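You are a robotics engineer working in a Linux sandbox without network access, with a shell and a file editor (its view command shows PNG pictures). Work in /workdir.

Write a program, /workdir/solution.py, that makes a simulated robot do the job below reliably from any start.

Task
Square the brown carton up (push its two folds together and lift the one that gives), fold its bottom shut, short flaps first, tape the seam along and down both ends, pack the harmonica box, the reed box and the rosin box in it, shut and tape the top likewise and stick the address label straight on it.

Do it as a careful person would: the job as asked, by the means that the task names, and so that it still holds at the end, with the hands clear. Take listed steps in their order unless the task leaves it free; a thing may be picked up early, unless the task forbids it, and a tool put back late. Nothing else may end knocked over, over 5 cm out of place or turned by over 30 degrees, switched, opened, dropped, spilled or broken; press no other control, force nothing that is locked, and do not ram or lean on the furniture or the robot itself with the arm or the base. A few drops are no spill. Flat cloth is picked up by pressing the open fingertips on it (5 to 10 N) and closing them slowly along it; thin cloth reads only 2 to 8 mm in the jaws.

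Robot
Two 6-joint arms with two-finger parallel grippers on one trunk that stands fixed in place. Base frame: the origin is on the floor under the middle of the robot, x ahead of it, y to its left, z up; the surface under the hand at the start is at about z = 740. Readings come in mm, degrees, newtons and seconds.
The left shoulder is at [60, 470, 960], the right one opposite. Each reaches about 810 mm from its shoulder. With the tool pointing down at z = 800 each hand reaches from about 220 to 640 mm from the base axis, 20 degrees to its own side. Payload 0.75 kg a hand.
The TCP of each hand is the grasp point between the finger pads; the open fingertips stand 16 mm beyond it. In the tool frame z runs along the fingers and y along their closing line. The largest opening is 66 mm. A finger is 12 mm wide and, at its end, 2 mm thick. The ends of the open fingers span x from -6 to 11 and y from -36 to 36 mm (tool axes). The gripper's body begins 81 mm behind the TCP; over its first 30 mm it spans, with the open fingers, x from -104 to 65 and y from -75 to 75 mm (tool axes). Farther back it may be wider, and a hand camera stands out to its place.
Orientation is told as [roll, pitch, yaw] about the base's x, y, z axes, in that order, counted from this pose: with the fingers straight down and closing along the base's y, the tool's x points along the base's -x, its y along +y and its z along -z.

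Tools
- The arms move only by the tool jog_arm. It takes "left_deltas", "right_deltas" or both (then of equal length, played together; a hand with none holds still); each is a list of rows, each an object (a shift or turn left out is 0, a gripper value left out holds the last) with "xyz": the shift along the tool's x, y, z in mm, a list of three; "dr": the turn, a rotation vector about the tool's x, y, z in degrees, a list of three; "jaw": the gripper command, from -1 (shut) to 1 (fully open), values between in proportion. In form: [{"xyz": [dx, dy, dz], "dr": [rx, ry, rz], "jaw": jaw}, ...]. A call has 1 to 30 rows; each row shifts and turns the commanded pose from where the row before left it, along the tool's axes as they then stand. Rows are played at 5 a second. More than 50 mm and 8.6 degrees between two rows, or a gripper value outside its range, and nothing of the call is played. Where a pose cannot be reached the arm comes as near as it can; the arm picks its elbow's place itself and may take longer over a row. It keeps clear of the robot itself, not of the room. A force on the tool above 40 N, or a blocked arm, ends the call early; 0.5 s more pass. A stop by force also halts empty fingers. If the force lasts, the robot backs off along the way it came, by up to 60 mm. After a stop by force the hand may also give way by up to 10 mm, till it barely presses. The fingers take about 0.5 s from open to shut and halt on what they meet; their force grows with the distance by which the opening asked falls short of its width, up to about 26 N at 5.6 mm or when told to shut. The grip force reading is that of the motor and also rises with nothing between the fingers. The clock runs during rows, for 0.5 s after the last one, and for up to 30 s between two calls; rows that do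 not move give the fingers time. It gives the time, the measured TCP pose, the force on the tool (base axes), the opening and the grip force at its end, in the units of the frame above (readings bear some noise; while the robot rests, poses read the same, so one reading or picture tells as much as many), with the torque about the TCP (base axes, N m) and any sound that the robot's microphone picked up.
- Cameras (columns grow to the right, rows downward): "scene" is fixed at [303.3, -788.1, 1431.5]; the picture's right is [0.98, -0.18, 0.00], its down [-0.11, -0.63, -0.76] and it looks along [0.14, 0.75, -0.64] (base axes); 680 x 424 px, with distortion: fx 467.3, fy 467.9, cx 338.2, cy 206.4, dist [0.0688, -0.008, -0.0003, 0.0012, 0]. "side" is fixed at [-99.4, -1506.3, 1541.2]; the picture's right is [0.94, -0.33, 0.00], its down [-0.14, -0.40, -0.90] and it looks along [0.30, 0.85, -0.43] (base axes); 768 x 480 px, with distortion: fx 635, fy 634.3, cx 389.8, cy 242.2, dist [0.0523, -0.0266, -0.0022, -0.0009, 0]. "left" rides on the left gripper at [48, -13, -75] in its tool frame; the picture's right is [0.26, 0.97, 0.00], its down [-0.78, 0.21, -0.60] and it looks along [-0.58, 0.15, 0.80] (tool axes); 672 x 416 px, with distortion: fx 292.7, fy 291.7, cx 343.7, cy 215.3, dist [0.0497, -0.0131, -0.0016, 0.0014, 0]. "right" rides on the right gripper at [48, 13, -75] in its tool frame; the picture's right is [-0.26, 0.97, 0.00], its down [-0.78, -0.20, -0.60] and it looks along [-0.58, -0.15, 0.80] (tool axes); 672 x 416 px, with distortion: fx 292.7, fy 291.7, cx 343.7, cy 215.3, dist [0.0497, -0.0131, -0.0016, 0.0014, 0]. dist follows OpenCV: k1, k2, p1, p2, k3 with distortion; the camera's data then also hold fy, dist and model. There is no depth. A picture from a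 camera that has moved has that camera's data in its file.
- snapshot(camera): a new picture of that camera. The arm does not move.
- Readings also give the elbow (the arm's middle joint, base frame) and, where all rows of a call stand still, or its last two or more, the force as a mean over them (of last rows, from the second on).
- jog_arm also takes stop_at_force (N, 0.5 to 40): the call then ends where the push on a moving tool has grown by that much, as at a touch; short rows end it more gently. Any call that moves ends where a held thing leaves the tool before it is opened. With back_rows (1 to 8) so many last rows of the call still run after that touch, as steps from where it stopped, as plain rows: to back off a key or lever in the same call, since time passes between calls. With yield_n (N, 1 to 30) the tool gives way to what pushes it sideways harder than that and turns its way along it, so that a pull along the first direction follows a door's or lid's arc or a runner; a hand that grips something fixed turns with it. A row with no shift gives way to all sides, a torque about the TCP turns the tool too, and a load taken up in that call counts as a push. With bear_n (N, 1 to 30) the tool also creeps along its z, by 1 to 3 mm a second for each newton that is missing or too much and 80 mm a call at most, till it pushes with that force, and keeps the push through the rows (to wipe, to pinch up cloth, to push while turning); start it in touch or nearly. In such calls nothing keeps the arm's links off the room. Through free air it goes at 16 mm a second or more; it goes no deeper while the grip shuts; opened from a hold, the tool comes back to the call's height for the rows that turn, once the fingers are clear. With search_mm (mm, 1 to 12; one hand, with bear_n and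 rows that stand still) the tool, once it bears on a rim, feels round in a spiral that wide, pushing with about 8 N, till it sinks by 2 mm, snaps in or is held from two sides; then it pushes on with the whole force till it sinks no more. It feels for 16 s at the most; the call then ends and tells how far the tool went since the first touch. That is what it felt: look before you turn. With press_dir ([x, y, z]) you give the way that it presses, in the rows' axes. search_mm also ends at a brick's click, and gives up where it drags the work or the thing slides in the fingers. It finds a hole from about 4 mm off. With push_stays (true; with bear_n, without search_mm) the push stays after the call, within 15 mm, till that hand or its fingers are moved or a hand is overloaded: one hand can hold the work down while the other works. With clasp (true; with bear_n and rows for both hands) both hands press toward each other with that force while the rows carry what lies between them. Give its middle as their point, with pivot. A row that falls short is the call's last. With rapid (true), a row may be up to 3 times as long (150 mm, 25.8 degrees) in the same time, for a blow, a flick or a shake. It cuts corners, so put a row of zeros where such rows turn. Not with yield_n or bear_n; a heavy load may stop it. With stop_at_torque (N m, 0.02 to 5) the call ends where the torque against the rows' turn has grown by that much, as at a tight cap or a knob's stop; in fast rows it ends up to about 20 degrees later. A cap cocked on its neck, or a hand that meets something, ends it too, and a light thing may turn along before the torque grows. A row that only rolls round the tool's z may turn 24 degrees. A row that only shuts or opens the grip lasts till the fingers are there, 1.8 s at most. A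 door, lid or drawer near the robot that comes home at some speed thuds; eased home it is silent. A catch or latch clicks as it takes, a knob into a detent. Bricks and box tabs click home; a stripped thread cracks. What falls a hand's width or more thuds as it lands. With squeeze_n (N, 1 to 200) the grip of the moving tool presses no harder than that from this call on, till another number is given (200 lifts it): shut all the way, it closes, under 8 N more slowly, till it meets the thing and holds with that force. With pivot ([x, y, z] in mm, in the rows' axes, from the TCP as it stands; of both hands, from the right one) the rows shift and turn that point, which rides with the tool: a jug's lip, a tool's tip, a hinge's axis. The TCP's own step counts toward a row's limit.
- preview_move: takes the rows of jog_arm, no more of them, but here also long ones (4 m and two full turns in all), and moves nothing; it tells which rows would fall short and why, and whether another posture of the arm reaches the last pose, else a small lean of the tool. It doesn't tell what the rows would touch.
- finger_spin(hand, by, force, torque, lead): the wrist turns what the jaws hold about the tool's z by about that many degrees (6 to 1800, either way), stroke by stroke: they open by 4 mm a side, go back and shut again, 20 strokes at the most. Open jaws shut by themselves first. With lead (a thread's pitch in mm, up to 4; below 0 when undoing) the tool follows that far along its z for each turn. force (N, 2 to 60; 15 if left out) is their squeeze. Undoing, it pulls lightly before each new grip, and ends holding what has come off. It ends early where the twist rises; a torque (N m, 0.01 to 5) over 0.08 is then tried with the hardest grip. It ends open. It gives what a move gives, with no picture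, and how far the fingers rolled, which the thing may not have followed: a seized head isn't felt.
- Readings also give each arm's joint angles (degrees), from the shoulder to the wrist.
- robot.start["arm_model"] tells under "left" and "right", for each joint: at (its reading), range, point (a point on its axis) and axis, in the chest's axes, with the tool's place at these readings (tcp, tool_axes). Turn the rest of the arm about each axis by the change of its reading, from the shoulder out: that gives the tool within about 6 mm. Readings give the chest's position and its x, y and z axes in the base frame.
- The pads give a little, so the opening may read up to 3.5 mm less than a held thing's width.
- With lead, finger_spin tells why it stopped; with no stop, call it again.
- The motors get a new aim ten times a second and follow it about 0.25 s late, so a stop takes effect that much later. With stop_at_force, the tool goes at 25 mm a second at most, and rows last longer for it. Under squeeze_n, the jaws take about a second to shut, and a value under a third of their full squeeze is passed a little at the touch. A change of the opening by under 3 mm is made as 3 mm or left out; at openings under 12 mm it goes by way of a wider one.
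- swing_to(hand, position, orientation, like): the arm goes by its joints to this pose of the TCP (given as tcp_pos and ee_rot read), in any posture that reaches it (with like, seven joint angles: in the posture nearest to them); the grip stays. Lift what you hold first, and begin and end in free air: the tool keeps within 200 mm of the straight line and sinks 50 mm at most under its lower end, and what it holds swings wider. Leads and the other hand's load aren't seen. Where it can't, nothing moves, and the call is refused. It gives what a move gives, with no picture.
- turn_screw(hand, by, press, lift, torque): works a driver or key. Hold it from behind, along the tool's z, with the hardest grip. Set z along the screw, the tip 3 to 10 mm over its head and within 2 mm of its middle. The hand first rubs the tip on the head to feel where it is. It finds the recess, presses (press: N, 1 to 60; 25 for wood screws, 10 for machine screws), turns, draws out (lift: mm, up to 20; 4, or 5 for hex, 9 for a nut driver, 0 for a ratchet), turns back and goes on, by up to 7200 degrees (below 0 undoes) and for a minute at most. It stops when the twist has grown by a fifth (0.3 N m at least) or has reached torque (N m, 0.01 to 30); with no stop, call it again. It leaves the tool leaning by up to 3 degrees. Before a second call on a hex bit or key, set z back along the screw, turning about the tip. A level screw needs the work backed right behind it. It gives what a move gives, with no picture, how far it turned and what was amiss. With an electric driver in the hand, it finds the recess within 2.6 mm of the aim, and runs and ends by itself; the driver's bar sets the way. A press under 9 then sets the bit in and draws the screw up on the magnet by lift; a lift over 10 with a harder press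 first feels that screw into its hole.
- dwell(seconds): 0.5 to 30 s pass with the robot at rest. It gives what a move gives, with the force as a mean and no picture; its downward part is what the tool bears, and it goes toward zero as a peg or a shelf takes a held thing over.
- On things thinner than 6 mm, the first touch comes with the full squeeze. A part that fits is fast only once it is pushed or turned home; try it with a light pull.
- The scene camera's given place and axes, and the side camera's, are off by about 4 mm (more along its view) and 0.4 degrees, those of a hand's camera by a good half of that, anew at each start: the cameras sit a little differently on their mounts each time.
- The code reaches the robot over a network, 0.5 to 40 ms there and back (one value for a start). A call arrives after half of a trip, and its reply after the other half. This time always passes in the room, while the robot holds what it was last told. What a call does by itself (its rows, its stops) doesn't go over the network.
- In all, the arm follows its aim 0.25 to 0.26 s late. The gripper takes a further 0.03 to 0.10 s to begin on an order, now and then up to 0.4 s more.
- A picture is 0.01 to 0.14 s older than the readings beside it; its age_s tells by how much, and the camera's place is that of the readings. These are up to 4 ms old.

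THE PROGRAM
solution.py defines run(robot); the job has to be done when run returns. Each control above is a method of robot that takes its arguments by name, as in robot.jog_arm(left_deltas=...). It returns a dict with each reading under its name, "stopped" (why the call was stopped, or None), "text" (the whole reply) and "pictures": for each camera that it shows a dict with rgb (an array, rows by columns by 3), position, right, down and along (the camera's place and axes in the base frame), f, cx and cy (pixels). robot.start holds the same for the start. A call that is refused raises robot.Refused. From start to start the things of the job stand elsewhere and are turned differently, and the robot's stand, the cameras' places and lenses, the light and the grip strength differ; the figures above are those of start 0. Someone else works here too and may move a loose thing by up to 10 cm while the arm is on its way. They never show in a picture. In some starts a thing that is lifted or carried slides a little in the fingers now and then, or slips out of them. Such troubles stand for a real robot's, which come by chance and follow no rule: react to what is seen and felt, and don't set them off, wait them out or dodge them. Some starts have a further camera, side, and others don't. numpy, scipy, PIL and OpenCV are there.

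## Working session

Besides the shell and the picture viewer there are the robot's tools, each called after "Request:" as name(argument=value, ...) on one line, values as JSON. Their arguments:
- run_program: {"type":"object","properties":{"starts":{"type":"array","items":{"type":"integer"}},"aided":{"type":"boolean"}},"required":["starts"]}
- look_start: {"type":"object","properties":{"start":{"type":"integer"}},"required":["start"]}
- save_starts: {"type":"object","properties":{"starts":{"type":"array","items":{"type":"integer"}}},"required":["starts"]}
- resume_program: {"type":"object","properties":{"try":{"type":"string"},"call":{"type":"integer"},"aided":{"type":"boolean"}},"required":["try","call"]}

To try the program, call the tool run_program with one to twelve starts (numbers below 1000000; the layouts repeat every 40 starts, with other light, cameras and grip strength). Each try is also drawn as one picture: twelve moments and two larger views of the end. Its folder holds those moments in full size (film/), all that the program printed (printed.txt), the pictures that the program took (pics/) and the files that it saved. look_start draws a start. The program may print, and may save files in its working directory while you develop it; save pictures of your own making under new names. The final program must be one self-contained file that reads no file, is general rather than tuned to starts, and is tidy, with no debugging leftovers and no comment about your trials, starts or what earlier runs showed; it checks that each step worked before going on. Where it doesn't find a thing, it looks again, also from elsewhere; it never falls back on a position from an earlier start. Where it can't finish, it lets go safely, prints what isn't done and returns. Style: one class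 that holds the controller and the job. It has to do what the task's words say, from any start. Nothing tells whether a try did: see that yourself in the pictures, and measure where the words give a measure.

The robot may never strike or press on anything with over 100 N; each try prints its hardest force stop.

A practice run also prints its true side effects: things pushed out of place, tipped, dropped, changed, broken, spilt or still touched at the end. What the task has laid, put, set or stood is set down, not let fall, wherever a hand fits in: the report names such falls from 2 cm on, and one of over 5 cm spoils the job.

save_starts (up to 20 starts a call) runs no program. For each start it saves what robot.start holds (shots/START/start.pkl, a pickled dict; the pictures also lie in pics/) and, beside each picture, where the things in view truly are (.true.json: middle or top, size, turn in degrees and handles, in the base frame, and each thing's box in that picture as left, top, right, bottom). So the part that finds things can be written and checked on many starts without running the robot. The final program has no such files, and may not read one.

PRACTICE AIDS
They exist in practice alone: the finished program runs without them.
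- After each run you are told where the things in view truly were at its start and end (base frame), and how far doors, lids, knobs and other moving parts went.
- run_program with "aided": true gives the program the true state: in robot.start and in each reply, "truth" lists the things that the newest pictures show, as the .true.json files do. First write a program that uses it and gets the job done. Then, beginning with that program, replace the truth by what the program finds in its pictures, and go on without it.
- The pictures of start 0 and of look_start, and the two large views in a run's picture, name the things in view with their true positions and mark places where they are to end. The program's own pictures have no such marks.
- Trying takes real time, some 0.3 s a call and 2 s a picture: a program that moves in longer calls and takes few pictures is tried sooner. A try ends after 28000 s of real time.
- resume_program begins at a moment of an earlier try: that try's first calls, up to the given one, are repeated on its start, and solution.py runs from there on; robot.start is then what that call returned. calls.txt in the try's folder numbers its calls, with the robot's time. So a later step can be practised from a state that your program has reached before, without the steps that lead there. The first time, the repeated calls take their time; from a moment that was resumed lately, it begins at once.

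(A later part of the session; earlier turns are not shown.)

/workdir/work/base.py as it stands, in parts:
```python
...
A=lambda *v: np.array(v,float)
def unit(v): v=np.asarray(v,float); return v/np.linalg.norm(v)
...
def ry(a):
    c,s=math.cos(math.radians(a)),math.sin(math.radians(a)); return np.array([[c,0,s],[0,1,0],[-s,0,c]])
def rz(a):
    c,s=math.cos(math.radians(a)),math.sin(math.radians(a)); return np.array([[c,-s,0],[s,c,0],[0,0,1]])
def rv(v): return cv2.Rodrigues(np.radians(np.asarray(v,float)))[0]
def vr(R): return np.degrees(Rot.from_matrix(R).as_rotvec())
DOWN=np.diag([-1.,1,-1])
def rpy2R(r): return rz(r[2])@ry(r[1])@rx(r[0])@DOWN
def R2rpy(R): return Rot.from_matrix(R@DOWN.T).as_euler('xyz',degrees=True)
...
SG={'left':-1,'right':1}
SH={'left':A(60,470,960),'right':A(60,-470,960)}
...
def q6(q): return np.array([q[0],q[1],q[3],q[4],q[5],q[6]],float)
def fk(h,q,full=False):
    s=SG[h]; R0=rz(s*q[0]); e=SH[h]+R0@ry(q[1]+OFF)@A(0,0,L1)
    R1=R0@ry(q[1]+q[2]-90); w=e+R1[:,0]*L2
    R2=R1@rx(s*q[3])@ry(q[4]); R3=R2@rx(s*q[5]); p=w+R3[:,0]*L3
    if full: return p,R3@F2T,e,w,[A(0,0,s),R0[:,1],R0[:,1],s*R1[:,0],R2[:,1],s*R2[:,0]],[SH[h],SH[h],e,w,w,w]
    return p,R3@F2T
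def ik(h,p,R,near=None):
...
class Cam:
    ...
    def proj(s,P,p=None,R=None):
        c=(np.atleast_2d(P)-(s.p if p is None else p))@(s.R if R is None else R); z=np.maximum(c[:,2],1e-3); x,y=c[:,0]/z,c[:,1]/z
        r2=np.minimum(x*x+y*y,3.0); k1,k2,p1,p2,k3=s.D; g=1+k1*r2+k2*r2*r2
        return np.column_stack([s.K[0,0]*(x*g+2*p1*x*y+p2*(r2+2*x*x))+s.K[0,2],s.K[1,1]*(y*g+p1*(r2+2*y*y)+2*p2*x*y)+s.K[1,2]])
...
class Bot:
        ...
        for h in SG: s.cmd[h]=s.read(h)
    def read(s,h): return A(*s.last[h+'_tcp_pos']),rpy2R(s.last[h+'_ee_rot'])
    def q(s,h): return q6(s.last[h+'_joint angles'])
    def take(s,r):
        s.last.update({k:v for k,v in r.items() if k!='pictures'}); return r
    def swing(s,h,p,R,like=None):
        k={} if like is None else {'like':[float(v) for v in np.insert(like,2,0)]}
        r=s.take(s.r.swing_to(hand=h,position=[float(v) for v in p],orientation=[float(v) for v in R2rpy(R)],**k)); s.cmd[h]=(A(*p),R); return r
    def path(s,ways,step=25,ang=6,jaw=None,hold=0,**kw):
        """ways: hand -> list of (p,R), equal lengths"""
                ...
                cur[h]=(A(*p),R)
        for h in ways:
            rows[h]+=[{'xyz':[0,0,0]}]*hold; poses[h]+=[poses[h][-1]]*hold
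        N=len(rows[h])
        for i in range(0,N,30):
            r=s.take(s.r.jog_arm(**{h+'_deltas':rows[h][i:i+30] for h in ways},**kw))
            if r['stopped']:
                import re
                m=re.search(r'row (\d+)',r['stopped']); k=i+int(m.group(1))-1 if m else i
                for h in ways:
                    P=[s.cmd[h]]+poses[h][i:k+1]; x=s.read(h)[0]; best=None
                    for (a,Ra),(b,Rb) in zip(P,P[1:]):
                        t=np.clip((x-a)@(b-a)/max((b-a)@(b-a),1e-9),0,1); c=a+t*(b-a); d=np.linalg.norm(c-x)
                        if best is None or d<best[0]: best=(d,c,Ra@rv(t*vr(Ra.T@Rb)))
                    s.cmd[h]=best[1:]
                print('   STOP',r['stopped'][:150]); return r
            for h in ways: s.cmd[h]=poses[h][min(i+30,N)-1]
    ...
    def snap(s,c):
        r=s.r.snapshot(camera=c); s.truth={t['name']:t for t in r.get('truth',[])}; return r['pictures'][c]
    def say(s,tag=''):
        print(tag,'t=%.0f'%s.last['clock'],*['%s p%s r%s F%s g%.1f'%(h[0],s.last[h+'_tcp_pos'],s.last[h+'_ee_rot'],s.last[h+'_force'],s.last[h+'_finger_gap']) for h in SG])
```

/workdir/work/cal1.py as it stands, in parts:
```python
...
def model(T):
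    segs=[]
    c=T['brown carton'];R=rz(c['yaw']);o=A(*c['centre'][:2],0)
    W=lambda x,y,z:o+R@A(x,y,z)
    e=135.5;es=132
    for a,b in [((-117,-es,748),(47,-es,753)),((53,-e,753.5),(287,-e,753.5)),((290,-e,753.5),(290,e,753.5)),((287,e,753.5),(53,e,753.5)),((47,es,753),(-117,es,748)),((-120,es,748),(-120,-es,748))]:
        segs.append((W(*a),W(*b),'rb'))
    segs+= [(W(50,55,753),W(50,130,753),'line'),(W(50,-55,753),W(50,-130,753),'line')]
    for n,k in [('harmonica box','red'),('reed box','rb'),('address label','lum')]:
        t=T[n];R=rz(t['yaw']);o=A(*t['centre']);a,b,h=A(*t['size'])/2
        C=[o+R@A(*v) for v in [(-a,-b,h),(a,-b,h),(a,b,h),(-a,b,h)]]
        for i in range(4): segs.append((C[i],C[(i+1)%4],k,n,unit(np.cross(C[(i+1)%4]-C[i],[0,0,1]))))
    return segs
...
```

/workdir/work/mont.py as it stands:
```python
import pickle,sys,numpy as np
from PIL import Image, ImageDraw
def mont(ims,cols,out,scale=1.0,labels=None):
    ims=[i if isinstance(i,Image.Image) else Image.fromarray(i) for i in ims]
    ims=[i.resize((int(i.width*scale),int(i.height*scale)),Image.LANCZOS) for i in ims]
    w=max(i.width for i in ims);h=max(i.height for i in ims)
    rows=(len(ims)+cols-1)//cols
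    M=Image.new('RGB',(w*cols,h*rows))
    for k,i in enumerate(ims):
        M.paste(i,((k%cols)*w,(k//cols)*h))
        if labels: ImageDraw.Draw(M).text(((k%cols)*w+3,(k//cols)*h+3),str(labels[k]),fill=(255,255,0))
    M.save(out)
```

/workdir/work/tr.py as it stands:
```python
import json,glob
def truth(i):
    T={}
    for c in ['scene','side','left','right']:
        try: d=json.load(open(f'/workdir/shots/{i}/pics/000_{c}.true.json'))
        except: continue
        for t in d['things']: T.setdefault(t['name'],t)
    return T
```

```bash
cd /workdir; cat > work/cal3.py <<'E'
import sys;sys.path.insert(0,'/workdir/work')
from edge import *
import base
np.set_printoptions(suppress=True,linewidth=200,precision=2)
run=sys.argv[1]
D=pickle.load(open(f'runs/{run}/cal2.pkl','rb'))
def grav(h,q):
    p,R,e,w,ax,pt=fk(h,q,True);z=R[:,2]
    ms=[(0.8,SH[h]+(e-SH[h])*.7,1),(0.75,e+(w-e)*.55,2),(0.75,w+z*85-R[:,0]*15,5)]
    t=np.zeros(6)
    for m,c,l in ms:
        for j in range(l+1): t[j]+=ax[j]@np.cross((c-pt[j])/1000,[0,0,-9.81*m])
    return t
for h in SG:
    E=[d for d in D if d['h']==h]
    for d in E:
        cam=Cam(d['pic']);d['cam']=cam;pr,Rr=d['read'];d['g']=grav(h,d['q'])
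        d['rel']=(Rr.T@(cam.p-pr),Rr.T@cam.R)
    cp=np.mean([d['rel'][0] for d in E],0);cR=Rot.from_matrix([d['rel'][1] for d in E]).mean().as_matrix()
    G=dict(off=6,cam=6,comp=6,back=6,err=6,base=3,brot=2,len=2,gain=6,sin=6,cos=6,sagR=1,sagp=1,foc=1,geo=3)
    def pose(d,x):
        q0=d['q'];q=q0+x['off']+x['comp']*d['g']+x['back']*np.tanh(d['g']/.03)+x['err']*(q0-d['qc'])+x['gain']*q0/100+x['sin']*np.sin(np.radians(q0))+x['cos']*np.cos(np.radians(q0))
        p,R,e,w,_,_=fk(h,q,True);p=p+unit(e-SH[h])*x['len'][0]+unit(w-e)*x['len'][1]
        R=rv(np.cross(R[:,2],[0,0,-1])*x['sagR'])@R@rv(x['cam'][3:]);B=rv([*x['brot'],0])
        return SH[h]+B@(p+R@(cp+x['cam'][:3])-SH[h])+x['base'],B@R@cR
    def res(d,p,R,x):
        P,q,n,I=d['obs'];P=P+(I<8)[:,None]*((P-[390,-250,0])*[x['geo'][0]/135,x['geo'][1]/205,0]+[0,0,x['geo'][2]]);return ((d['cam'].proj(P,p,R)-q)*n).sum(1)
    for names in ['geo','base brot geo','len geo','gain geo','sin cos geo','comp back geo','err geo','sagR geo','base brot len sin cos comp back err geo']:
        ns=['off','cam']+names.split()
        def full(y):
            x={k:np.zeros(n) for k,n in G.items()};i=0
            for k in ns: x[k]=y[i:i+G[k]];i+=G[k]
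            return x
        def f(y): x=full(y);return np.concatenate([res(d,*pose(d,x),x) for d in E]+[y*.5])
        r=least_squares(f,np.zeros(sum(G[k] for k in ns)),loss='soft_l1',f_scale=.7);x=full(r.x)
        print(h,'med %.3f'%np.median(abs(r.fun)),*[f'{k}{x[k]}' for k in ns])
E
python3 work/cal3.py 005_start1
```

```text
left med 0.374 off[ 0.53  0.28 -0.65 -0.79  0.15  0.43] cam[-1.17  1.9  -0.38 -0.03 -0.38 -0.43] geo[ 1.85 -1.99 -1.81]
left med 0.349 off[ 0.22 -0.38 -0.48 -0.79  0.15  0.23] cam[-2.17  2.68  1.42 -0.23 -0.29 -0.23] base[-1.75 -0.19  1.12] brot[0.1  0.79] geo[ 1.54 -1.77 -0.88]
left med 0.367 off[ 0.52  0.2  -0.64 -0.78  0.15  0.43] cam[-1.18  1.95 -0.28 -0.03 -0.38 -0.43] len[-0.8  0.2] geo[ 1.81 -1.91 -1.69]
left med 0.376 off[ 0.5   0.22 -0.53 -0.79  0.16  0.43] cam[-1.3   1.91 -0.13 -0.04 -0.36 -0.43] gain[ 0.05 -0.05 -0.06  0.   -0.04 -0.02] geo[ 1.86 -1.98 -1.89]
left med 0.363 off[ 0.26 -0.3  -0.49 -0.78  0.11  0.43] cam[-1.51  1.88  0.26 -0.05 -0.38 -0.43] sin[ 0.29  0.18 -0.08  0.    0.04 -0.03] cos[ 0.05  0.45 -0.03 -0.03  0.09 -0.04] geo[ 1.83 -2.02 -1.74]
left med 0.366 off[ 0.52  0.1  -0.28 -0.77  0.15  0.43] cam[-1.27  1.97  0.09 -0.04 -0.36 -0.42] comp[ 0.   -0.   -0.01  0.21  0.12 -0.31] back[-0.    0.1  -0.28 -0.02 -0.02  0.02] geo[ 1.85 -1.99 -1.93]
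left med 0.359 off[ 0.51  0.21 -0.57 -0.76  0.15  0.43] cam[-1.33  1.93  0.13 -0.05 -0.38 -0.43] err[-0.04 -0.01 -0.02  0.12 -0.04 -0.06] geo[ 1.81 -2.02 -1.8 ]
left med 0.372 off[ 0.53  0.26 -0.65 -0.79  0.15  0.43] cam[-1.24  1.91 -0.17 -0.03 -0.36 -0.43] sagR[0.06] geo[ 1.86 -2.02 -2.  ]
left med 0.295 off[ 0.13 -0.03 -0.11 -0.76  0.09  0.25] cam[-1.51  2.33 -0.04 -0.22 -0.32 -0.25] base[ 0.31 -3.03 -1.04] brot[0.02 0.64] len[-1.05 -0.77] sin[ 0.18  0.99 -0.05  0.    0.   -0.02] cos[-0.01  0.26  0.13 -0.04  0.1  -0.03] comp[ 0.   -0.17  0.03  0.06  0.06 -0.75] back[ 0.   -0.03 -0.11 -0.01 -0.03  0.04] err[-0.04 -0.02 -0.02  0.03 -0.07 -0.06] geo[ 1.52 -1.75 -0.76]
right med 0.442 off[-0.2  -0.13  0.31  0.86 -0.68 -1.29] cam[ 3.82  1.84 -3.71 -0.    0.35 -1.29] geo[ 1.29 -2.19 -0.42]
right med 0.366 off[-0.38  0.15  0.08  0.86 -0.69 -1.37] cam[ 3.73  1.58 -2.89  0.07  0.37 -1.37] base[-1.98 -0.32  0.11] brot[ 0.12 -0.05] geo[ 1.4  -1.85 -1.06]
right med 0.409 off[-0.23 -0.08  0.23  0.88 -0.68 -1.29] cam[ 4.38  1.93 -4.52  0.    0.35 -1.3 ] len[-1.21 -0.54] geo[ 1.46 -1.91 -0.92]
right med 0.399 off[-0.29 -0.16 -0.01  0.87 -0.7  -1.3 ] cam[ 3.45  1.63 -3.14  0.    0.36 -1.3 ] gain[0.19 0.46 0.26 0.   0.15 0.02] geo[ 1.28 -2.21 -0.43]
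right med 0.382 off[-0.18  0.09  0.26  0.89 -0.68 -1.31] cam[ 3.47  1.66 -3.04  0.01  0.36 -1.31] sin[ 0.04  0.28  0.07 -0.    0.06  0.01] cos[-0.1  -0.35 -0.12 -0.02 -0.08  0.01] geo[ 1.19 -2.33 -0.23]
right med 0.404 off[-0.24 -0.22 -0.01  0.88 -0.69 -1.31] cam[ 3.9   1.78 -3.88  0.02  0.37 -1.31] comp[ 0.    0.03  0.1   0.07 -0.33  2.21] back[ 0.   -0.03 -0.01 -0.    0.   -0.06] geo[ 1.36 -2.1  -0.49]
right med 0.434 off[-0.2  -0.11  0.28  0.86 -0.66 -1.28] cam[ 3.8   1.97 -4.03  0.01  0.37 -1.28] err[-0.01  0.05 -0.04  0.   -0.14 -0.01] geo[ 1.4  -2.04 -0.54]
right med 0.438 off[-0.19 -0.09  0.29  0.86 -0.68 -1.29] cam[ 3.82  1.8  -3.8  -0.    0.32 -1.29] sagR[-0.07] geo[ 1.2  -2.31 -0.15]
right med 0.313 off[-0.33 -0.68  0.27  0.9  -0.7  -1.35] cam[ 2.38  1.29  0.54  0.07  0.37 -1.35] base[-4.92 -2.68  1.43] brot[ 0.09 -0.07] len[2.3  2.78] sin[-0.07 -1.93  0.07 -0.01  0.02 -0.01] cos[-0.   -0.72 -0.05 -0.03 -0.04 -0.02] comp[ 0.    0.34 -0.17  0.01 -0.01  1.98] back[ 0.    0.01  0.27 -0.01 -0.   -0.09] err[-0.01  0.   -0.06 -0.07 -0.   -0.06] geo[ 1.66 -1.54 -1.58]
```

```bash
cd /workdir; cat > work/trk.py <<'E'
import sys;sys.path.insert(0,'/workdir/work')
from base import *
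np.set_printoptions(suppress=True,linewidth=200,precision=2)
D=pickle.load(open(f'runs/{sys.argv[1]}/cal.pkl','rb'))
def basis(h,q):
    p,R,e,w,ax,pt=fk(h,q,True);z=R[:,2]
    out=[]
    for c,l in [(e,1),(w,2),(w+z*100,5),(w-R[:,0]*100,5)]:
        out.append([ax[j]@np.cross((c-pt[j])/1000,[0,0,-9.81]) if j<=l else 0 for j in range(6)])
    return np.array(out)
for h in SG:
    E=[d for d in D if d['h']==h]
    q=np.array([d['q'] for d in E]);qc=np.array([d['qc'] for d in E]);e=(q-qc)[1:];dq=(qc[1:]-q[:-1]);B=np.array([basis(h,x) for x in q[1:]])
    for j in range(6):
        m=abs(dq[:,j])>3
        X=np.column_stack([np.sign(dq[:,j]),B[:,:,j],np.ones(len(e))])[m];c=np.linalg.lstsq(np.vstack([X,np.eye(6)*.1]),np.r_[e[m,j],np.zeros(6)],rcond=None)[0]
        print(h,j,c,'rms',np.std(e[m,j]-X@c).round(2),np.std(e[m,j]).round(2))
E
python3 work/trk.py 005_start1
```

```text
left 0 [-0.17  0.    0.    0.    0.    0.01] rms 0.1 0.2
left 1 [-0.64  0.15 -0.13  0.24  0.03  0.15] rms 0.1 0.56
left 2 [-0.44  0.   -0.01  0.15  0.14 -0.31] rms 0.11 0.47
left 3 [-0.13 -0.   -0.    0.54  0.11  0.08] rms 0.21 0.35
left 4 [-0.14 -0.    0.    0.36  0.16 -0.05] rms 0.15 0.23
left 5 [-0.32  0.    0.    0.    0.27 -0.12] rms 0.25 0.41
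right 0 [-0.28  0.    0.    0.    0.   -0.02] rms 0.13 0.3
right 1 [-0.45 -0.15  0.35  0.14 -0.02 -0.77] rms 0.11 0.41
right 2 [-0.4   0.   -0.11  0.02  0.06  0.57] rms 0.14 0.42
right 3 [-0.14  0.    0.    0.48  0.13  0.  ] rms 0.15 0.33
right 4 [-0.11  0.   -0.    0.33 -0.02 -0.  ] rms 0.13 0.21
right 5 [-0.39  0.    0.    0.   -0.11 -0.02] rms 0.17 0.42
```

```bash
cd /workdir
cat > work/bot.py <<'E'
from base import *
import re,sys
np.set_printoptions(suppress=True,linewidth=200,precision=1)
FRIC=A(.22,.52,.42,.13,.13,.33)
CAL={1:{'right':A(-.3,0,.2,.86,-.69,-2.65),'left':A(.53,.28,-.65,-.79,.15,.86)}}
LOG=None
def log(*a):
    global LOG
    if LOG is None: LOG=open('log.txt','w')
    print(*a,file=LOG,flush=True)
class Unreach(Exception): pass
def wsag(h,q):
    p,R,e,w,ax,pt=fk(h,q,True); m=np.cross(R[:,2]*.42-R[:,0]*.12,[0,0,-1])
    return A(0,0,0,ax[3]@m,ax[4]@m,ax[5]@m)
class Bot:
    def __init__(s,robot,off,state=None):
        s.r=robot; s.last={k:v for k,v in robot.start.items() if k!='pictures'}; s.off=off; s.n=0; s.truth={}; s.film=[]
        s.cmd={h:s.read(h) for h in SG}; s.bias={h:A(0,.9,.5,0,0,0) for h in SG}; s.play={h:np.zeros(6) for h in SG}
        s.goal={h:s.pose(h) for h in SG}; s.qg={h:s.q(h)+off[h] for h in SG}; s.mem={}
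        if state:
            st=pickle.load(open(state,'rb')); s.__dict__.update(st)
    def save(s,name):
        pickle.dump({k:getattr(s,k) for k in ('cmd','bias','play','goal','qg','n','last','mem')},open(f'{name}.pkl','wb')); log('SAVED',name,'call',s.n)
    def read(s,h): return A(*s.last[h+'_tcp_pos']),rpy2R(s.last[h+'_ee_rot'])
    def q(s,h): return q6(s.last[h+'_joint angles'])
    def pose(s,h):
        q=s.q(h); p0,R0=fk(h,q); p1,R1=fk(h,q+s.off[h]); p,R=s.read(h); return p+p1-p0,R1@R0.T@R
    def call(s,name,**k):
        s.n+=1; r=getattr(s.r,name)(**k); s.last.update({k:v for k,v in r.items() if k not in('pictures','truth')}); return r
    def aim(s,h,q,play): return q-s.off[h]-s.bias[h]-wsag(h,q)+FRIC*play
    def learn(s,h,a=.6):
        e=s.q(h)+s.off[h]-s.qg[h]; s.bias[h]=s.bias[h]+a*e
    def solve(s,h,p,R,near):
        qs=ik(h,p,R,near)
        if not qs: raise Unreach(f'{h} {p} {R[:,2]}')
        return qs[0]
    def swing(s,h,p,R,near=None,learn=True):
        p=A(*p); q=s.solve(h,p,R,s.qg[h] if near is None else near); play=np.clip((q-s.qg[h])/1.,-1,1); qc=s.aim(h,q,play); pc,Rc=fk(h,qc)
        r=s.call('swing_to',hand=h,position=[float(v) for v in pc],orientation=[float(v) for v in R2rpy(Rc)],like=[float(v) for v in np.insert(qc,2,0)])
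        s.cmd[h]=(pc,Rc); s.goal[h]=(p,R); s.qg[h]=q; s.play[h]=play
        if r['stopped']: log('  SWING STOP',r['stopped'])
        elif learn: s.learn(h)
        return r
    def path(s,ways,step=25,ang=5,jaw=None,hold=0,learn=False,**kw):
        plan={h:[] for h in ways}; cur={h:s.goal[h] for h in ways}
        for k in range(len(next(iter(ways.values())))):
            n=1
            for h in ways:
                p,R=ways[h][k]; n=max(n,math.ceil(np.linalg.norm(p-cur[h][0])/step-1e-6),math.ceil(np.linalg.norm(vr(cur[h][1].T@R))/ang-1e-6))
            for h in ways:
                p,R=ways[h][k]; p0,R0=cur[h]; w=vr(R0.T@R)
                plan[h]+=[(p0+(p-p0)*i/n,R0@rv(w*i/n)) for i in range(1,n+1)]; cur[h]=(A(*p),R)
        st={h:[] for h in ways}
        for h in ways:
            q,play=s.qg[h],s.play[h]
            for p,R in plan[h]+[plan[h][-1]]*hold:
                q1=s.solve(h,p,R,q)
                if np.abs(q1-q).max()>60: raise Unreach(f'jump {h} {q} {q1}')
                play=np.clip(play+(q1-q)/.25,-1,1); q=q1; st[h].append(((p,R),q,play,fk(h,s.aim(h,q,play))))
        N=len(st[h])
        for i in range(0,N,30):
            rows={}
            for h in ways:
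                a,Ra=s.cmd[h]; rows[h+'_deltas']=[]
                for _,_,_,(b,Rb) in st[h][i:i+30]:
                    row={'xyz':[round(float(v),3) for v in Ra.T@(b-a)],'dr':[round(float(v),4) for v in vr(Ra.T@Rb)]}
                    if jaw and h in jaw: row['jaw']=jaw[h]
                    rows[h+'_deltas'].append(row); a,Ra=b,Rb
            r=s.call('jog_arm',**rows,**kw)
            if r['stopped']:
                m=re.search(r'row (\d+)',r['stopped']); k=i+int(m.group(1))-1 if m else min(i+30,N)-1
                for h in ways:
                    P=[s.cmd[h]]+[x[3] for x in st[h][i:k+1]]; x=s.read(h)[0]; best=None
                    for (a,Ra),(b,Rb) in zip(P,P[1:]):
                        t=np.clip((x-a)@(b-a)/max((b-a)@(b-a),1e-9),0,1); c=a+t*(b-a); d=np.linalg.norm(c-x)
                        if best is None or d<best[0]: best=(d,c,Ra@rv(t*vr(Ra.T@Rb)))
                    s.cmd[h]=best[1:]; s.goal[h]=s.pose(h); s.qg[h]=s.q(h)+s.off[h]; s.play[h]=st[h][k][2]
                log('   STOP',r['stopped'][:200]); return r
            for h in ways: s.goal[h],s.qg[h],s.play[h],s.cmd[h]=st[h][min(i+30,N)-1]
        if learn:
            for h in ways: s.learn(h)
        return r
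    def go(s,h,p,R=None,**kw): return s.path({h:[(A(*p),s.goal[h][1] if R is None else R)]},**kw)
    def by(s,h,d,**kw): return s.go(h,s.goal[h][0]+A(*d),**kw)
    def jaw(s,h,v,n=3,**kw): return s.call('jog_arm',**{h+'_deltas':[{'jaw':v}]*n},**kw)
    def snap(s,c):
        r=s.call('snapshot',camera=c); s.truth.update({t['name'].replace('brown carton ',''):t for t in r.get('truth',[])}); s.film.append(r['pictures'][c]['rgb']); return r['pictures'][c]
    def say(s,tag='',hs=SG):
        log(tag,'#%d t=%.0f'%(s.n,s.last['clock']),*['%s p%s e%s F%s g%.1f'%(h[0].upper(),s.pose(h)[0],s.pose(h)[0]-s.goal[h][0],s.last[h+'_force'],s.last[h+'_finger_gap']) for h in hs])
    def look(s,tag='',cams=('scene',),hs=SG):
        s.truth={}
        for c in cams: s.snap(c)
        s.say(tag,hs); T=s.truth; c=T.get('brown carton',{})
        log('     carton',c.get('centre'),c.get('yaw'),c.get('tilt'),' '.join('%s=%d'%(''.join(w[0] for w in k.split()),t['now']) for k,t in sorted(T.items()) if 'now' in t))
def tool(az,tilt,roll=0):
    """points down, leaned by tilt toward azimuth az; roll 0: camera side trailing (under / toward the shoulder)"""
    return rz(az)@ry(-tilt)@DOWN@rz(roll)
E
cat > work/film.py <<'E'
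import sys,glob,os;sys.path.insert(0,'/workdir/work')
from mont import *
# film.py cam cols scale [crop x0,y0,x1,y1|-] [first:last:step] [run]
run=sys.argv[6] if len(sys.argv)>6 else sorted(glob.glob('/workdir/runs/*'))[-1]
cams=sys.argv[1].split(',')
F=[f for f in sorted(glob.glob(run+'/pics/*.png'),key=lambda f:int(os.path.basename(f).split('_')[0])) if os.path.basename(f)[:-4].split('_')[1] in cams and not os.path.basename(f).startswith('000')]
if len(sys.argv)>5 and sys.argv[5]!='-': F=F[slice(*[int(v) if v else None for v in sys.argv[5].split(':')])]
I=[Image.open(f).convert('RGB') for f in F]
if len(sys.argv)>4 and sys.argv[4]!='-': I=[i.crop([int(v) for v in sys.argv[4].split(',')]) for i in I]
mont(I,int(sys.argv[2]),'/workdir/work/c1.png',float(sys.argv[3]),[os.path.basename(f)[:-4] for f in F])
E
cat > work/lg <<'E'
#!/bin/bash
cat $(ls -d /workdir/runs/* | tail -1)/log.txt
E
chmod +x work/lg
cat > solution.py <<'E'
import sys; sys.path.insert(0,'/workdir/work')
from bot import *
def run(robot):
    b=Bot(robot,CAL[1]); C=('scene','side')
    RL=tool(-90,40); RR=tool(90,40)
    def tip(p,R): return A(*p)-R[:,2]*16
    b.swing('left',tip((390,-15,830),RL),RL); b.swing('right',tip((390,-480,830),RR),RR); b.look('above',C)
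    b.go('left',tip((390,-25,775),RL),learn=True); b.go('right',tip((390,-475,775),RR),learn=True); b.say()
    b.by('left',(0,0,-45),step=4,stop_at_force=4); b.say('Ltouch')
    b.by('right',(0,0,-45),step=4,stop_at_force=4); b.look('touch',C)
    zl=b.pose('left')[0][2]; zr=b.pose('right')[0][2]
    b.go('left',A(*tip((390,-42,0),RL)[:2],zl+1),step=5); b.say()
    b.go('right',A(*tip((390,-450,0),RR)[:2],zr+1),step=5); b.look('in',C)
    b.save('s1')
    z0=zr+1-tip((0,0,0),RR)[2]
    for a0,a1 in [(0,10),(10,30),(30,60),(60,90)]:
        W=[]
        for a in np.linspace(a0,a1,6)[1:]:
            r=162-min(a,30)*1.0
            W.append((tip((390,-285-r*math.cos(math.radians(a)),z0+r*math.sin(math.radians(a))),RR),RR))
        b.path({'right':W},step=8); b.look('a%d'%a1,C)
    b.save('s2')
    b.by('right',(0,-30,0),step=5); b.look('back30',C)
    b.by('right',(0,-60,0),step=5); b.look('back90',C)
    b.call('dwell',seconds=5); b.look('dwell',C)
E
```

```text
(no output)
```

Request:
run_program(starts=[1], aided=true)

```text
start 1: the program ran to its end; ended at 36 s after 35 calls; force stops 0; side effects: none; picture: runs/006_start1/film.png
truly, at the start (base frame, mm): brown carton middle [390.0, -165.0, 742.0], turned -90.0 degrees; harmonica box middle [274.0, 33.0, 755.0], turned 102.0 degrees; brown carton inside top [345.0, -165.0, 828.0], turned -90.0 degrees; reed box middle [369.0, 109.0, 753.0], turned -75.0 degrees; rosin box middle [513.0, 178.0, 754.0], turned 156.0 degrees; address label middle [520.0, 70.0, 815.0], turned -90.0 degrees; brown carton back wall middle [390.0, -335.0, 752.0], turned to 178.0 degrees (shut 90.0, open 0.0); brown carton back top flap middle [484.0, -335.0, 752.0], turned to 0.0 degrees (shut 90.0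, open 0.0); brown carton front top flap middle [484.0, -165.0, 742.0], turned to 0.0 degrees (shut 90.0, open 0.0); brown carton left wall middle [390.0, -130.0, 749.0], turned to 2.0 degrees (shut 90.0, open 0.0); brown carton left top flap middle [480.0, -130.0, 749.0], turned to 0.0 degrees (shut 90.0, open 0.0); brown carton back bottom flap middle [296.0, -335.0, 752.0], turned to 0.0 degrees (shut 90.0, open 0.0); brown carton front bottom flap middle [296.0, -165.0, 742.0], turned to 0.0 degrees (shut 90.0, open 0.0); brown carton left bottom flap middle [300.0, -130.0, 749.0], turned to 0.0 degrees (shut 90.0, open 0.0); label feeder middle [546.0, 70.0, 777.0], turned -90.0 degrees; blue tape gun middle [414.0, -586.0, 769.0], turned 10.0 degrees
truly, at the end (base frame, mm): brown carton middle [390.0, -165.0, 742.0], turned -90.0 degrees; harmonica box middle [274.0, 33.0, 755.0], turned 102.0 degrees; brown carton inside top [345.0, -165.0, 828.0], turned -90.0 degrees; reed box middle [369.0, 109.0, 753.0], turned -75.0 degrees; rosin box middle [513.0, 178.0, 754.0], turned 156.0 degrees; address label middle [520.0, 70.0, 815.0], turned -90.0 degrees; brown carton left wall middle [390.0, -130.0, 749.0], turned to 2.0 degrees (shut 90.0, open 0.0); brown carton left bottom flap middle [300.0, -130.0, 749.0], turned to 0.0 degrees (shut 90.0, open 0.0); brown carton left top flap middle [480.0, -130.0, 749.0], turned to 0.0 degrees (shut 90.0, open 0.0); brown carton front bottom flap middle [296.0, -165.0, 742.0], turned to 0.0 degrees (shut 90.0, open 0.0); brown carton front top flap middle [484.0, -165.0, 742.0], turned to 0.0 degrees (shut 90.0, open 0.0); brown carton back wall middle [390.0, -335.0, 752.0], turned to 178.0 degrees (shut 90.0,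 open 0.0); label feeder middle [546.0, 70.0, 777.0], turned -90.0 degrees; brown carton back bottom flap middle [296.0, -335.0, 752.0], turned to 0.0 degrees (shut 90.0, open 0.0); brown carton back top flap middle [484.0, -335.0, 752.0], turned to 0.0 degrees (shut 90.0, open 0.0); blue tape gun middle [414.0, -586.0, 769.0], turned 10.0 degrees
truly, parts that move: brown carton back wall turns from 90 (shut) to 0 (open) degrees: 178 at the start, 178 to 178 on the way, 178 at the end; brown carton back top flap turns from 90 (shut) to 0 (open) degrees: 0 at the start, 0 to 0 on the way, 0 at the end; brown carton front top flap turns from 90 (shut) to 0 (open) degrees: 0 at the start, 0 to 0 on the way, 0 at the end; brown carton left wall turns from 90 (shut) to 0 (open) degrees: 2 at the start, 2 to 2 on the way, 2 at the end; brown carton left top flap turns from 90 (shut) to 0 (open) degrees: 0 at the start, 0 to 0 on the way, 0 at the end; brown carton back bottom flap turns from 90 (shut) to 0 (open) degrees: 0 at the start, 0 to 0 on the way, 0 at the end; brown carton front bottom flap turns from 90 (shut) to 0 (open) degrees: 0 at the start, 0 to 0 on the way, 0 at the end; brown carton left bottom flap turns from 90 (shut) to 0 (open) degrees: 0 at the start, 0 to 0 on the way, 0 at the end
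```

```bash
cd /workdir; work/lg; python3 work/film.py side 3 1.0 160,40,680,400 1:10
```

```text
above #4 t=7 L p[389.3  -3.8 840. ] e[-0.7  0.9 -2.3] F[-1.4, 0.2, 1.9] g65.9 R p[ 389.7 -489.5  842.9] e[-0.3  0.8  0.6] F[-1.2, 0.8, 1.2] g65.9
     carton [390.0, -165.0, 742.0] -90.0 0 bbf=0 btf=0 bw=178 fbf=0 ftf=0 lbf=0 ltf=0 lw=2
 #6 t=9 L p[390.1 -15.2 787.5] e[ 0.1 -0.5  0.2] F[-3.7, 4.3, 3.6] g65.9 R p[ 389.2 -486.3  787.1] e[-0.8 -1.  -0.1] F[0.7, -1.4, 3.0] g65.9
   STOP stopped in row 8 (left hand): the force on the tool changed by as much as was asked; the commanded pose now lies on the row's line, as far along as the tool got
Ltouch #7 t=12 L p[389.3 -14.8 766.3] e[0. 0. 0.] F[-2.8, 2.4, 1.7] g65.9 R p[ 389.5 -485.9  786.4] e[-0.5 -0.6 -0.8] F[1.3, -1.3, -1.2] g65.9
   STOP stopped in row 4 (right hand): the force on the tool changed by as much as was asked; the commanded pose now lies on the row's line, as far along as the tool got
touch #10 t=13 L p[389.1 -15.1 766.6] e[-0.2 -0.3  0.3] F[1.0, 0.0, 0.1] g65.9 R p[ 389.1 -484.4  782.1] e[0. 0. 0.] F[0.1, 0.3, -0.3] g65.9
     carton [390.0, -165.0, 742.0] -90.0 0 bbf=0 btf=0 bw=178 fbf=0 ftf=0 lbf=0 ltf=0 lw=2
 #11 t=14 L p[389.  -29.1 778.2] e[-1.   2.6 10.6] F[-6.0, 6.3, 2.5] g65.9 R p[ 389.4 -484.5  782.3] e[ 0.3 -0.1  0.2] F[3.7, -1.5, -0.4] g65.9
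in #14 t=16 L p[389.1 -29.4 778.3] e[-0.9  2.3 10.7] F[-5.2, 6.0, 2.3] g65.9 R p[ 391.8 -462.9  789.4] e[ 1.8 -2.6  6.3] F[4.6, -2.6, -4.2] g65.9
     carton [390.0, -165.0, 742.0] -90.0 0 bbf=0 btf=0 bw=178 fbf=0 ftf=0 lbf=0 ltf=0 lw=2
SAVED s1 call 14
a10 #17 t=17 L p[389.1 -29.6 778.4] e[-0.9  2.1 10.8] F[-5.6, 5.3, 1.6] g65.9 R p[ 391.4 -446.8  816.3] e[ 1.4 -1.8  6.8] F[3.3, -1.5, -5.1] g65.9
     carton [390.0, -165.0, 742.0] -90.0 0 bbf=0 btf=0 bw=178 fbf=0 ftf=0 lbf=0 ltf=0 lw=2
a30 #20 t=20 L p[389.4 -29.8 778.4] e[-0.6  1.9 10.8] F[-3.5, 4.5, 1.7] g65.9 R p[ 391.3 -411.6  856. ] e[ 1.3 -2.   6.9] F[5.1, -1.6, -3.5] g65.9
     carton [390.0, -165.0, 742.0] -90.0 0 bbf=0 btf=0 bw=178 fbf=0 ftf=0 lbf=0 ltf=0 lw=2
a60 #23 t=23 L p[389.4 -30.1 778.5] e[-0.6  1.6 10.9] F[-3.7, 4.2, 1.9] g65.9 R p[ 390.8 -362.9  904.7] e[ 0.8 -1.6  7.3] F[-0.7, -1.5, -4.8] g65.9
     carton [390.0, -165.0, 742.0] -90.0 0 bbf=0 btf=0 bw=178 fbf=0 ftf=0 lbf=0 ltf=0 lw=2
a90 #26 t=25 L p[389.4 -30.3 778.5] e[-0.6  1.4 10.9] F[-3.2, 2.4, 0.8] g65.9 R p[ 391.4 -297.8  923.2] e[ 1.4 -2.5  8.1] F[-3.0, -1.4, -1.3] g65.9
     carton [390.0, -165.0, 742.0] -90.0 0 bbf=0 btf=0 bw=178 fbf=0 ftf=0 lbf=0 ltf=0 lw=2
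SAVED s2 call 26
back30 #29 t=27 L p[389.3 -30.5 778.7] e[-0.7  1.2 11.1] F[-2.9, 3.1, 2.5] g65.9 R p[ 390.6 -326.3  922.7] e[ 0.6 -1.   7.6] F[6.7, 1.1, -0.7] g65.9
     carton [390.0, -165.0, 742.0] -90.0 0 bbf=0 btf=0 bw=178 fbf=0 ftf=0 lbf=0 ltf=0 lw=2
back90 #32 t=30 L p[389.3 -30.7 778.6] e[-0.7  1.  11. ] F[-2.5, 2.6, 0.8] g65.9 R p[ 389.8 -385.8  923.6] e[-0.2 -0.5  8.5] F[-4.7, 1.7, 0.2] g65.9
     carton [390.0, -165.0, 742.0] -90.0 0 bbf=0 btf=0 bw=178 fbf=0 ftf=0 lbf=0 ltf=0 lw=2
dwell #35 t=36 L p[389.2 -30.9 778.5] e[-0.8  0.8 10.9] F[-1.7, 1.9, 1.7] g65.9 R p[ 390.5 -386.4  923.8] e[ 0.5 -1.1  8.7] F[-3.4, 1.5, 1.3] g65.9
     carton [390.0, -165.0, 742.0] -90.0 0 bbf=0 btf=0 bw=178 fbf=0 ftf=0 lbf=0 ltf=0 lw=2
```

View /workdir/work/c1.png

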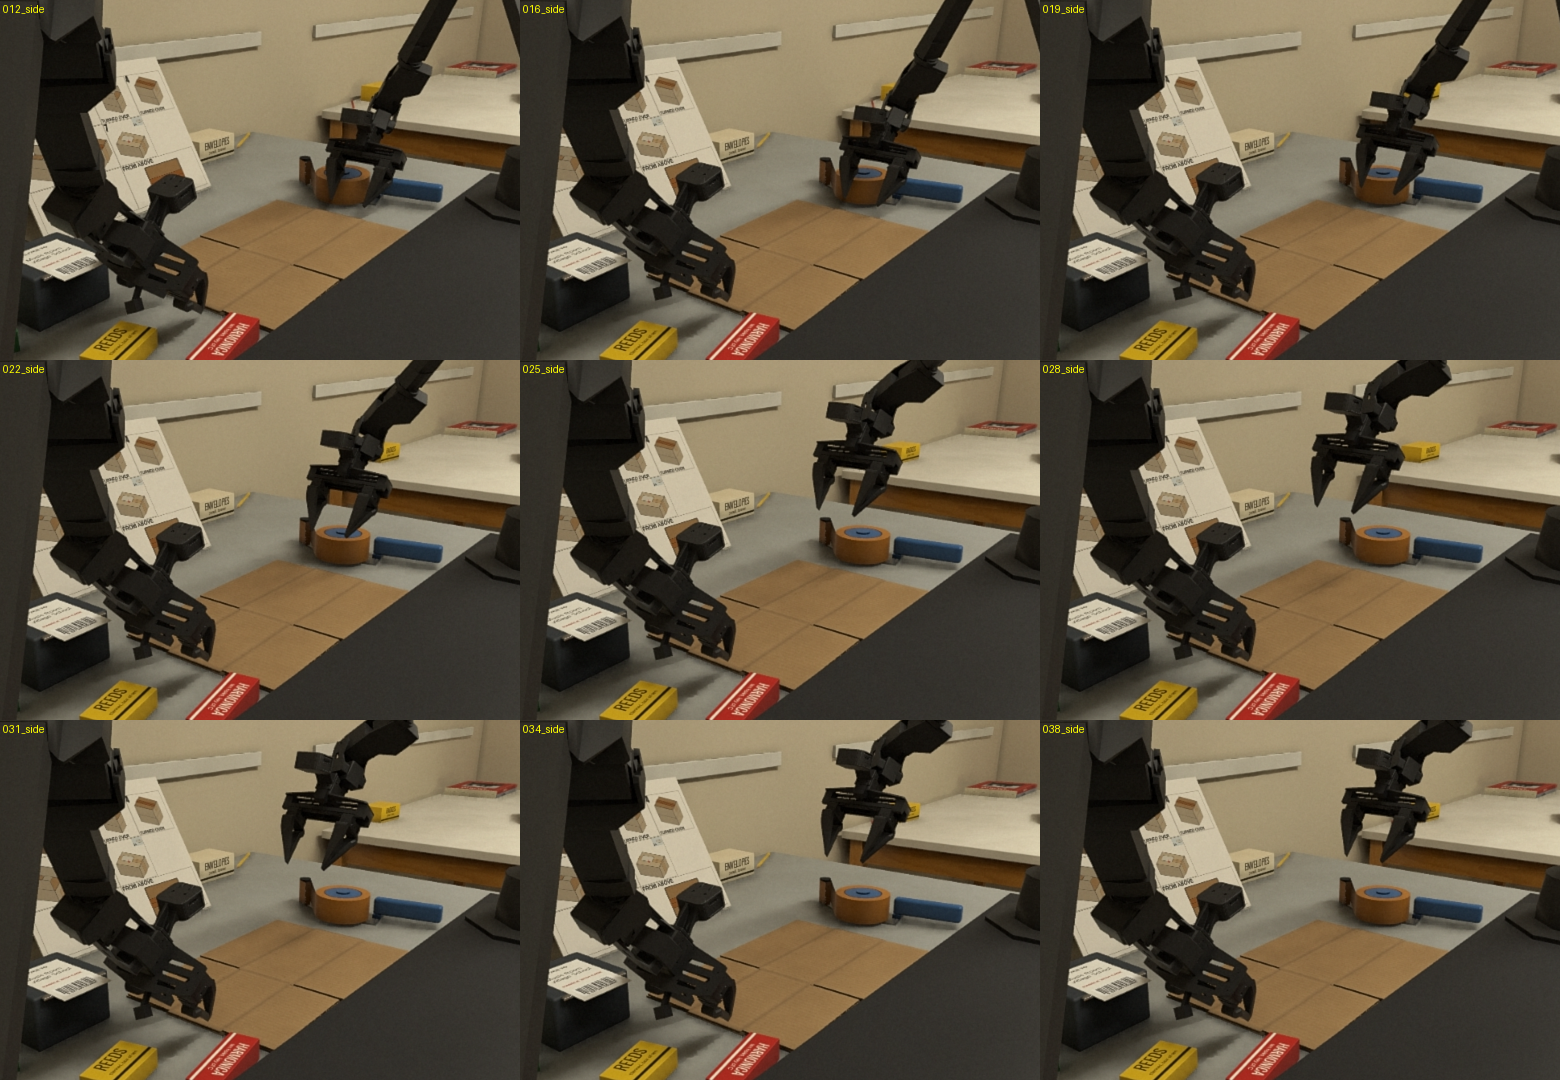

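```bash
cd /workdir; python3 - <<'E'
import re
s=open('work/bot.py').read()
s=s.replace("            r=s.call('jog_arm',**rows,**kw)\n","            lag={h:s.cmd[h][0]-s.read(h)[0] for h in ways}\n            r=s.call('jog_arm',**rows,**kw)\n").replace("x=s.read(h)[0]; best=None","x=s.read(h)[0]+lag[h]; best=None")
open('work/bot.py','w').write(s)
E
cat > solution.py <<'E'
import sys; sys.path.insert(0,'/workdir/work')
from bot import *
def run(robot):
    b=Bot(robot,CAL[1]); C=('scene','side')
    RL=tool(-90,35); RR=tool(90,40)
    def tip(p,R): return A(*p)-R[:,2]*16
    b.swing('left',tip((390,-15,830),RL),RL); b.swing('right',tip((390,-480,830),RR),RR)
    b.go('left',tip((390,-28,765),RL),learn=True); b.go('right',tip((390,-475,765),RR),learn=True); b.say()
    for z in (755,748,744,740,736,732):
        b.path({'left':[(tip((390,-28,z),RL),RL)],'right':[(tip((390,-475,z),RR),RR)]},step=5); b.say(str(z))
    zl=b.pose('left')[0][2]; zr=b.pose('right')[0][2]
    b.go('left',A(*tip((390,-44,0),RL)[:2],zl+1),step=5); b.say()
    b.go('right',A(*tip((390,-450,0),RR)[:2],zr+1),step=5); b.look('in',C)
    b.save('s1')
    z0=zr+1-tip((0,0,0),RR)[2]
    for a0,a1 in [(0,10),(10,30),(30,60),(60,90)]:
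        W=[]
        for a in np.linspace(a0,a1,6)[1:]:
            r=162-min(a,30)*1.0
            W.append((tip((390,-285-r*math.cos(math.radians(a)),z0+r*math.sin(math.radians(a))),RR),RR))
        b.path({'right':W},step=8); b.look('a%d'%a1,C)
    b.save('s2')
    b.by('right',(0,-30,0),step=5); b.look('back30',C)
    b.by('right',(0,-60,0),step=5); b.look('back90',C)
    b.call('dwell',seconds=5); b.look('dwell',C)
E
```

```text
(no output)
```

Request:
run_program(starts=[1], aided=true)

```text
start 1: the program ran to its end; ended at 38 s after 35 calls; force stops 1, the hardest at 40 N; side effects: none; picture: runs/007_start1/film.png
truly, at the start (base frame, mm): brown carton middle [390.0, -165.0, 742.0], turned -90.0 degrees; harmonica box middle [274.0, 33.0, 755.0], turned 102.0 degrees; brown carton inside top [345.0, -165.0, 828.0], turned -90.0 degrees; reed box middle [369.0, 109.0, 753.0], turned -75.0 degrees; rosin box middle [513.0, 178.0, 754.0], turned 156.0 degrees; address label middle [520.0, 70.0, 815.0], turned -90.0 degrees; brown carton back wall middle [390.0, -335.0, 752.0], turned to 178.0 degrees (shut 90.0, open 0.0); brown carton back top flap middle [484.0, -335.0, 752.0], turned to 0.0 degrees (shut 90.0, open 0.0); brown carton front top flap middle [484.0, -165.0, 742.0], turned to 0.0 degrees (shut 90.0, open 0.0); brown carton left wall middle [390.0, -130.0, 749.0], turned to 2.0 degrees (shut 90.0, open 0.0); brown carton left top flap middle [480.0, -130.0, 749.0], turned to 0.0 degrees (shut 90.0, open 0.0); brown carton back bottom flap middle [296.0, -335.0, 752.0], turned to 0.0 degrees (shut 90.0, open 0.0); brown carton front bottom flap middle [296.0, -165.0, 742.0], turned to 0.0 degrees (shut 90.0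, open 0.0); brown carton left bottom flap middle [300.0, -130.0, 749.0], turned to 0.0 degrees (shut 90.0, open 0.0); label feeder middle [546.0, 70.0, 777.0], turned -90.0 degrees; blue tape gun middle [414.0, -586.0, 769.0], turned 10.0 degrees
truly, at the end (base frame, mm): brown carton middle [390.0, -165.0, 742.0], turned -90.0 degrees; harmonica box middle [274.0, 33.0, 755.0], turned 102.0 degrees; brown carton inside top [345.0, -165.0, 828.0], turned -90.0 degrees; reed box middle [369.0, 109.0, 753.0], turned -75.0 degrees; rosin box middle [513.0, 178.0, 754.0], turned 156.0 degrees; address label middle [520.0, 70.0, 815.0], turned -90.0 degrees; brown carton left wall middle [390.0, -130.0, 749.0], turned to 2.0 degrees (shut 90.0, open 0.0); brown carton left top flap middle [480.0, -130.0, 749.0], turned to 0.0 degrees (shut 90.0, open 0.0); brown carton left bottom flap middle [300.0, -130.0, 749.0], turned to 0.0 degrees (shut 90.0, open 0.0); brown carton front top flap middle [484.0, -165.0, 742.0], turned to 0.0 degrees (shut 90.0, open 0.0); brown carton front bottom flap middle [296.0, -165.0, 742.0], turned to 0.0 degrees (shut 90.0, open 0.0); brown carton back wall middle [390.0, -335.0, 752.0], turned to 178.0 degrees (shut 90.0, open 0.0); label feeder middle [546.0, 70.0, 777.0], turned -90.0 degrees; brown carton back top flap middle [484.0, -335.0, 752.0], turned to 0.0 degrees (shut 90.0, open 0.0); brown carton back bottom flap middle [296.0, -335.0, 752.0], turned to 0.0 degrees (shut 90.0, open 0.0); blue tape gun middle [418.0, -604.0, 769.0], turned 4.0 degrees
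truly, parts that move: brown carton back wall turns from 90 (shut) to 0 (open) degrees: 178 at the start, 178 to 178 on the way, 178 at the end; brown carton back top flap turns from 90 (shut) to 0 (open) degrees: 0 at the start, 0 to 0 on the way, 0 at the end; brown carton front top flap turns from 90 (shut) to 0 (open) degrees: 0 at the start, 0 to 0 on the way, 0 at the end; brown carton left wall turns from 90 (shut) to 0 (open) degrees: 2 at the start, 2 to 2 on the way, 2 at the end; brown carton left top flap turns from 90 (shut) to 0 (open) degrees: 0 at the start, 0 to 0 on the way, 0 at the end; brown carton back bottom flap turns from 90 (shut) to 0 (open) degrees: 0 at the start, 0 to 0 on the way, 0 at the end; brown carton front bottom flap turns from 90 (shut) to 0 (open) degrees: 0 at the start, 0 to 0 on the way, 0 at the end; brown carton left bottom flap turns from 90 (shut) to 0 (open) degrees: 0 at the start, 0 to 0 on the way, 0 at the end
```

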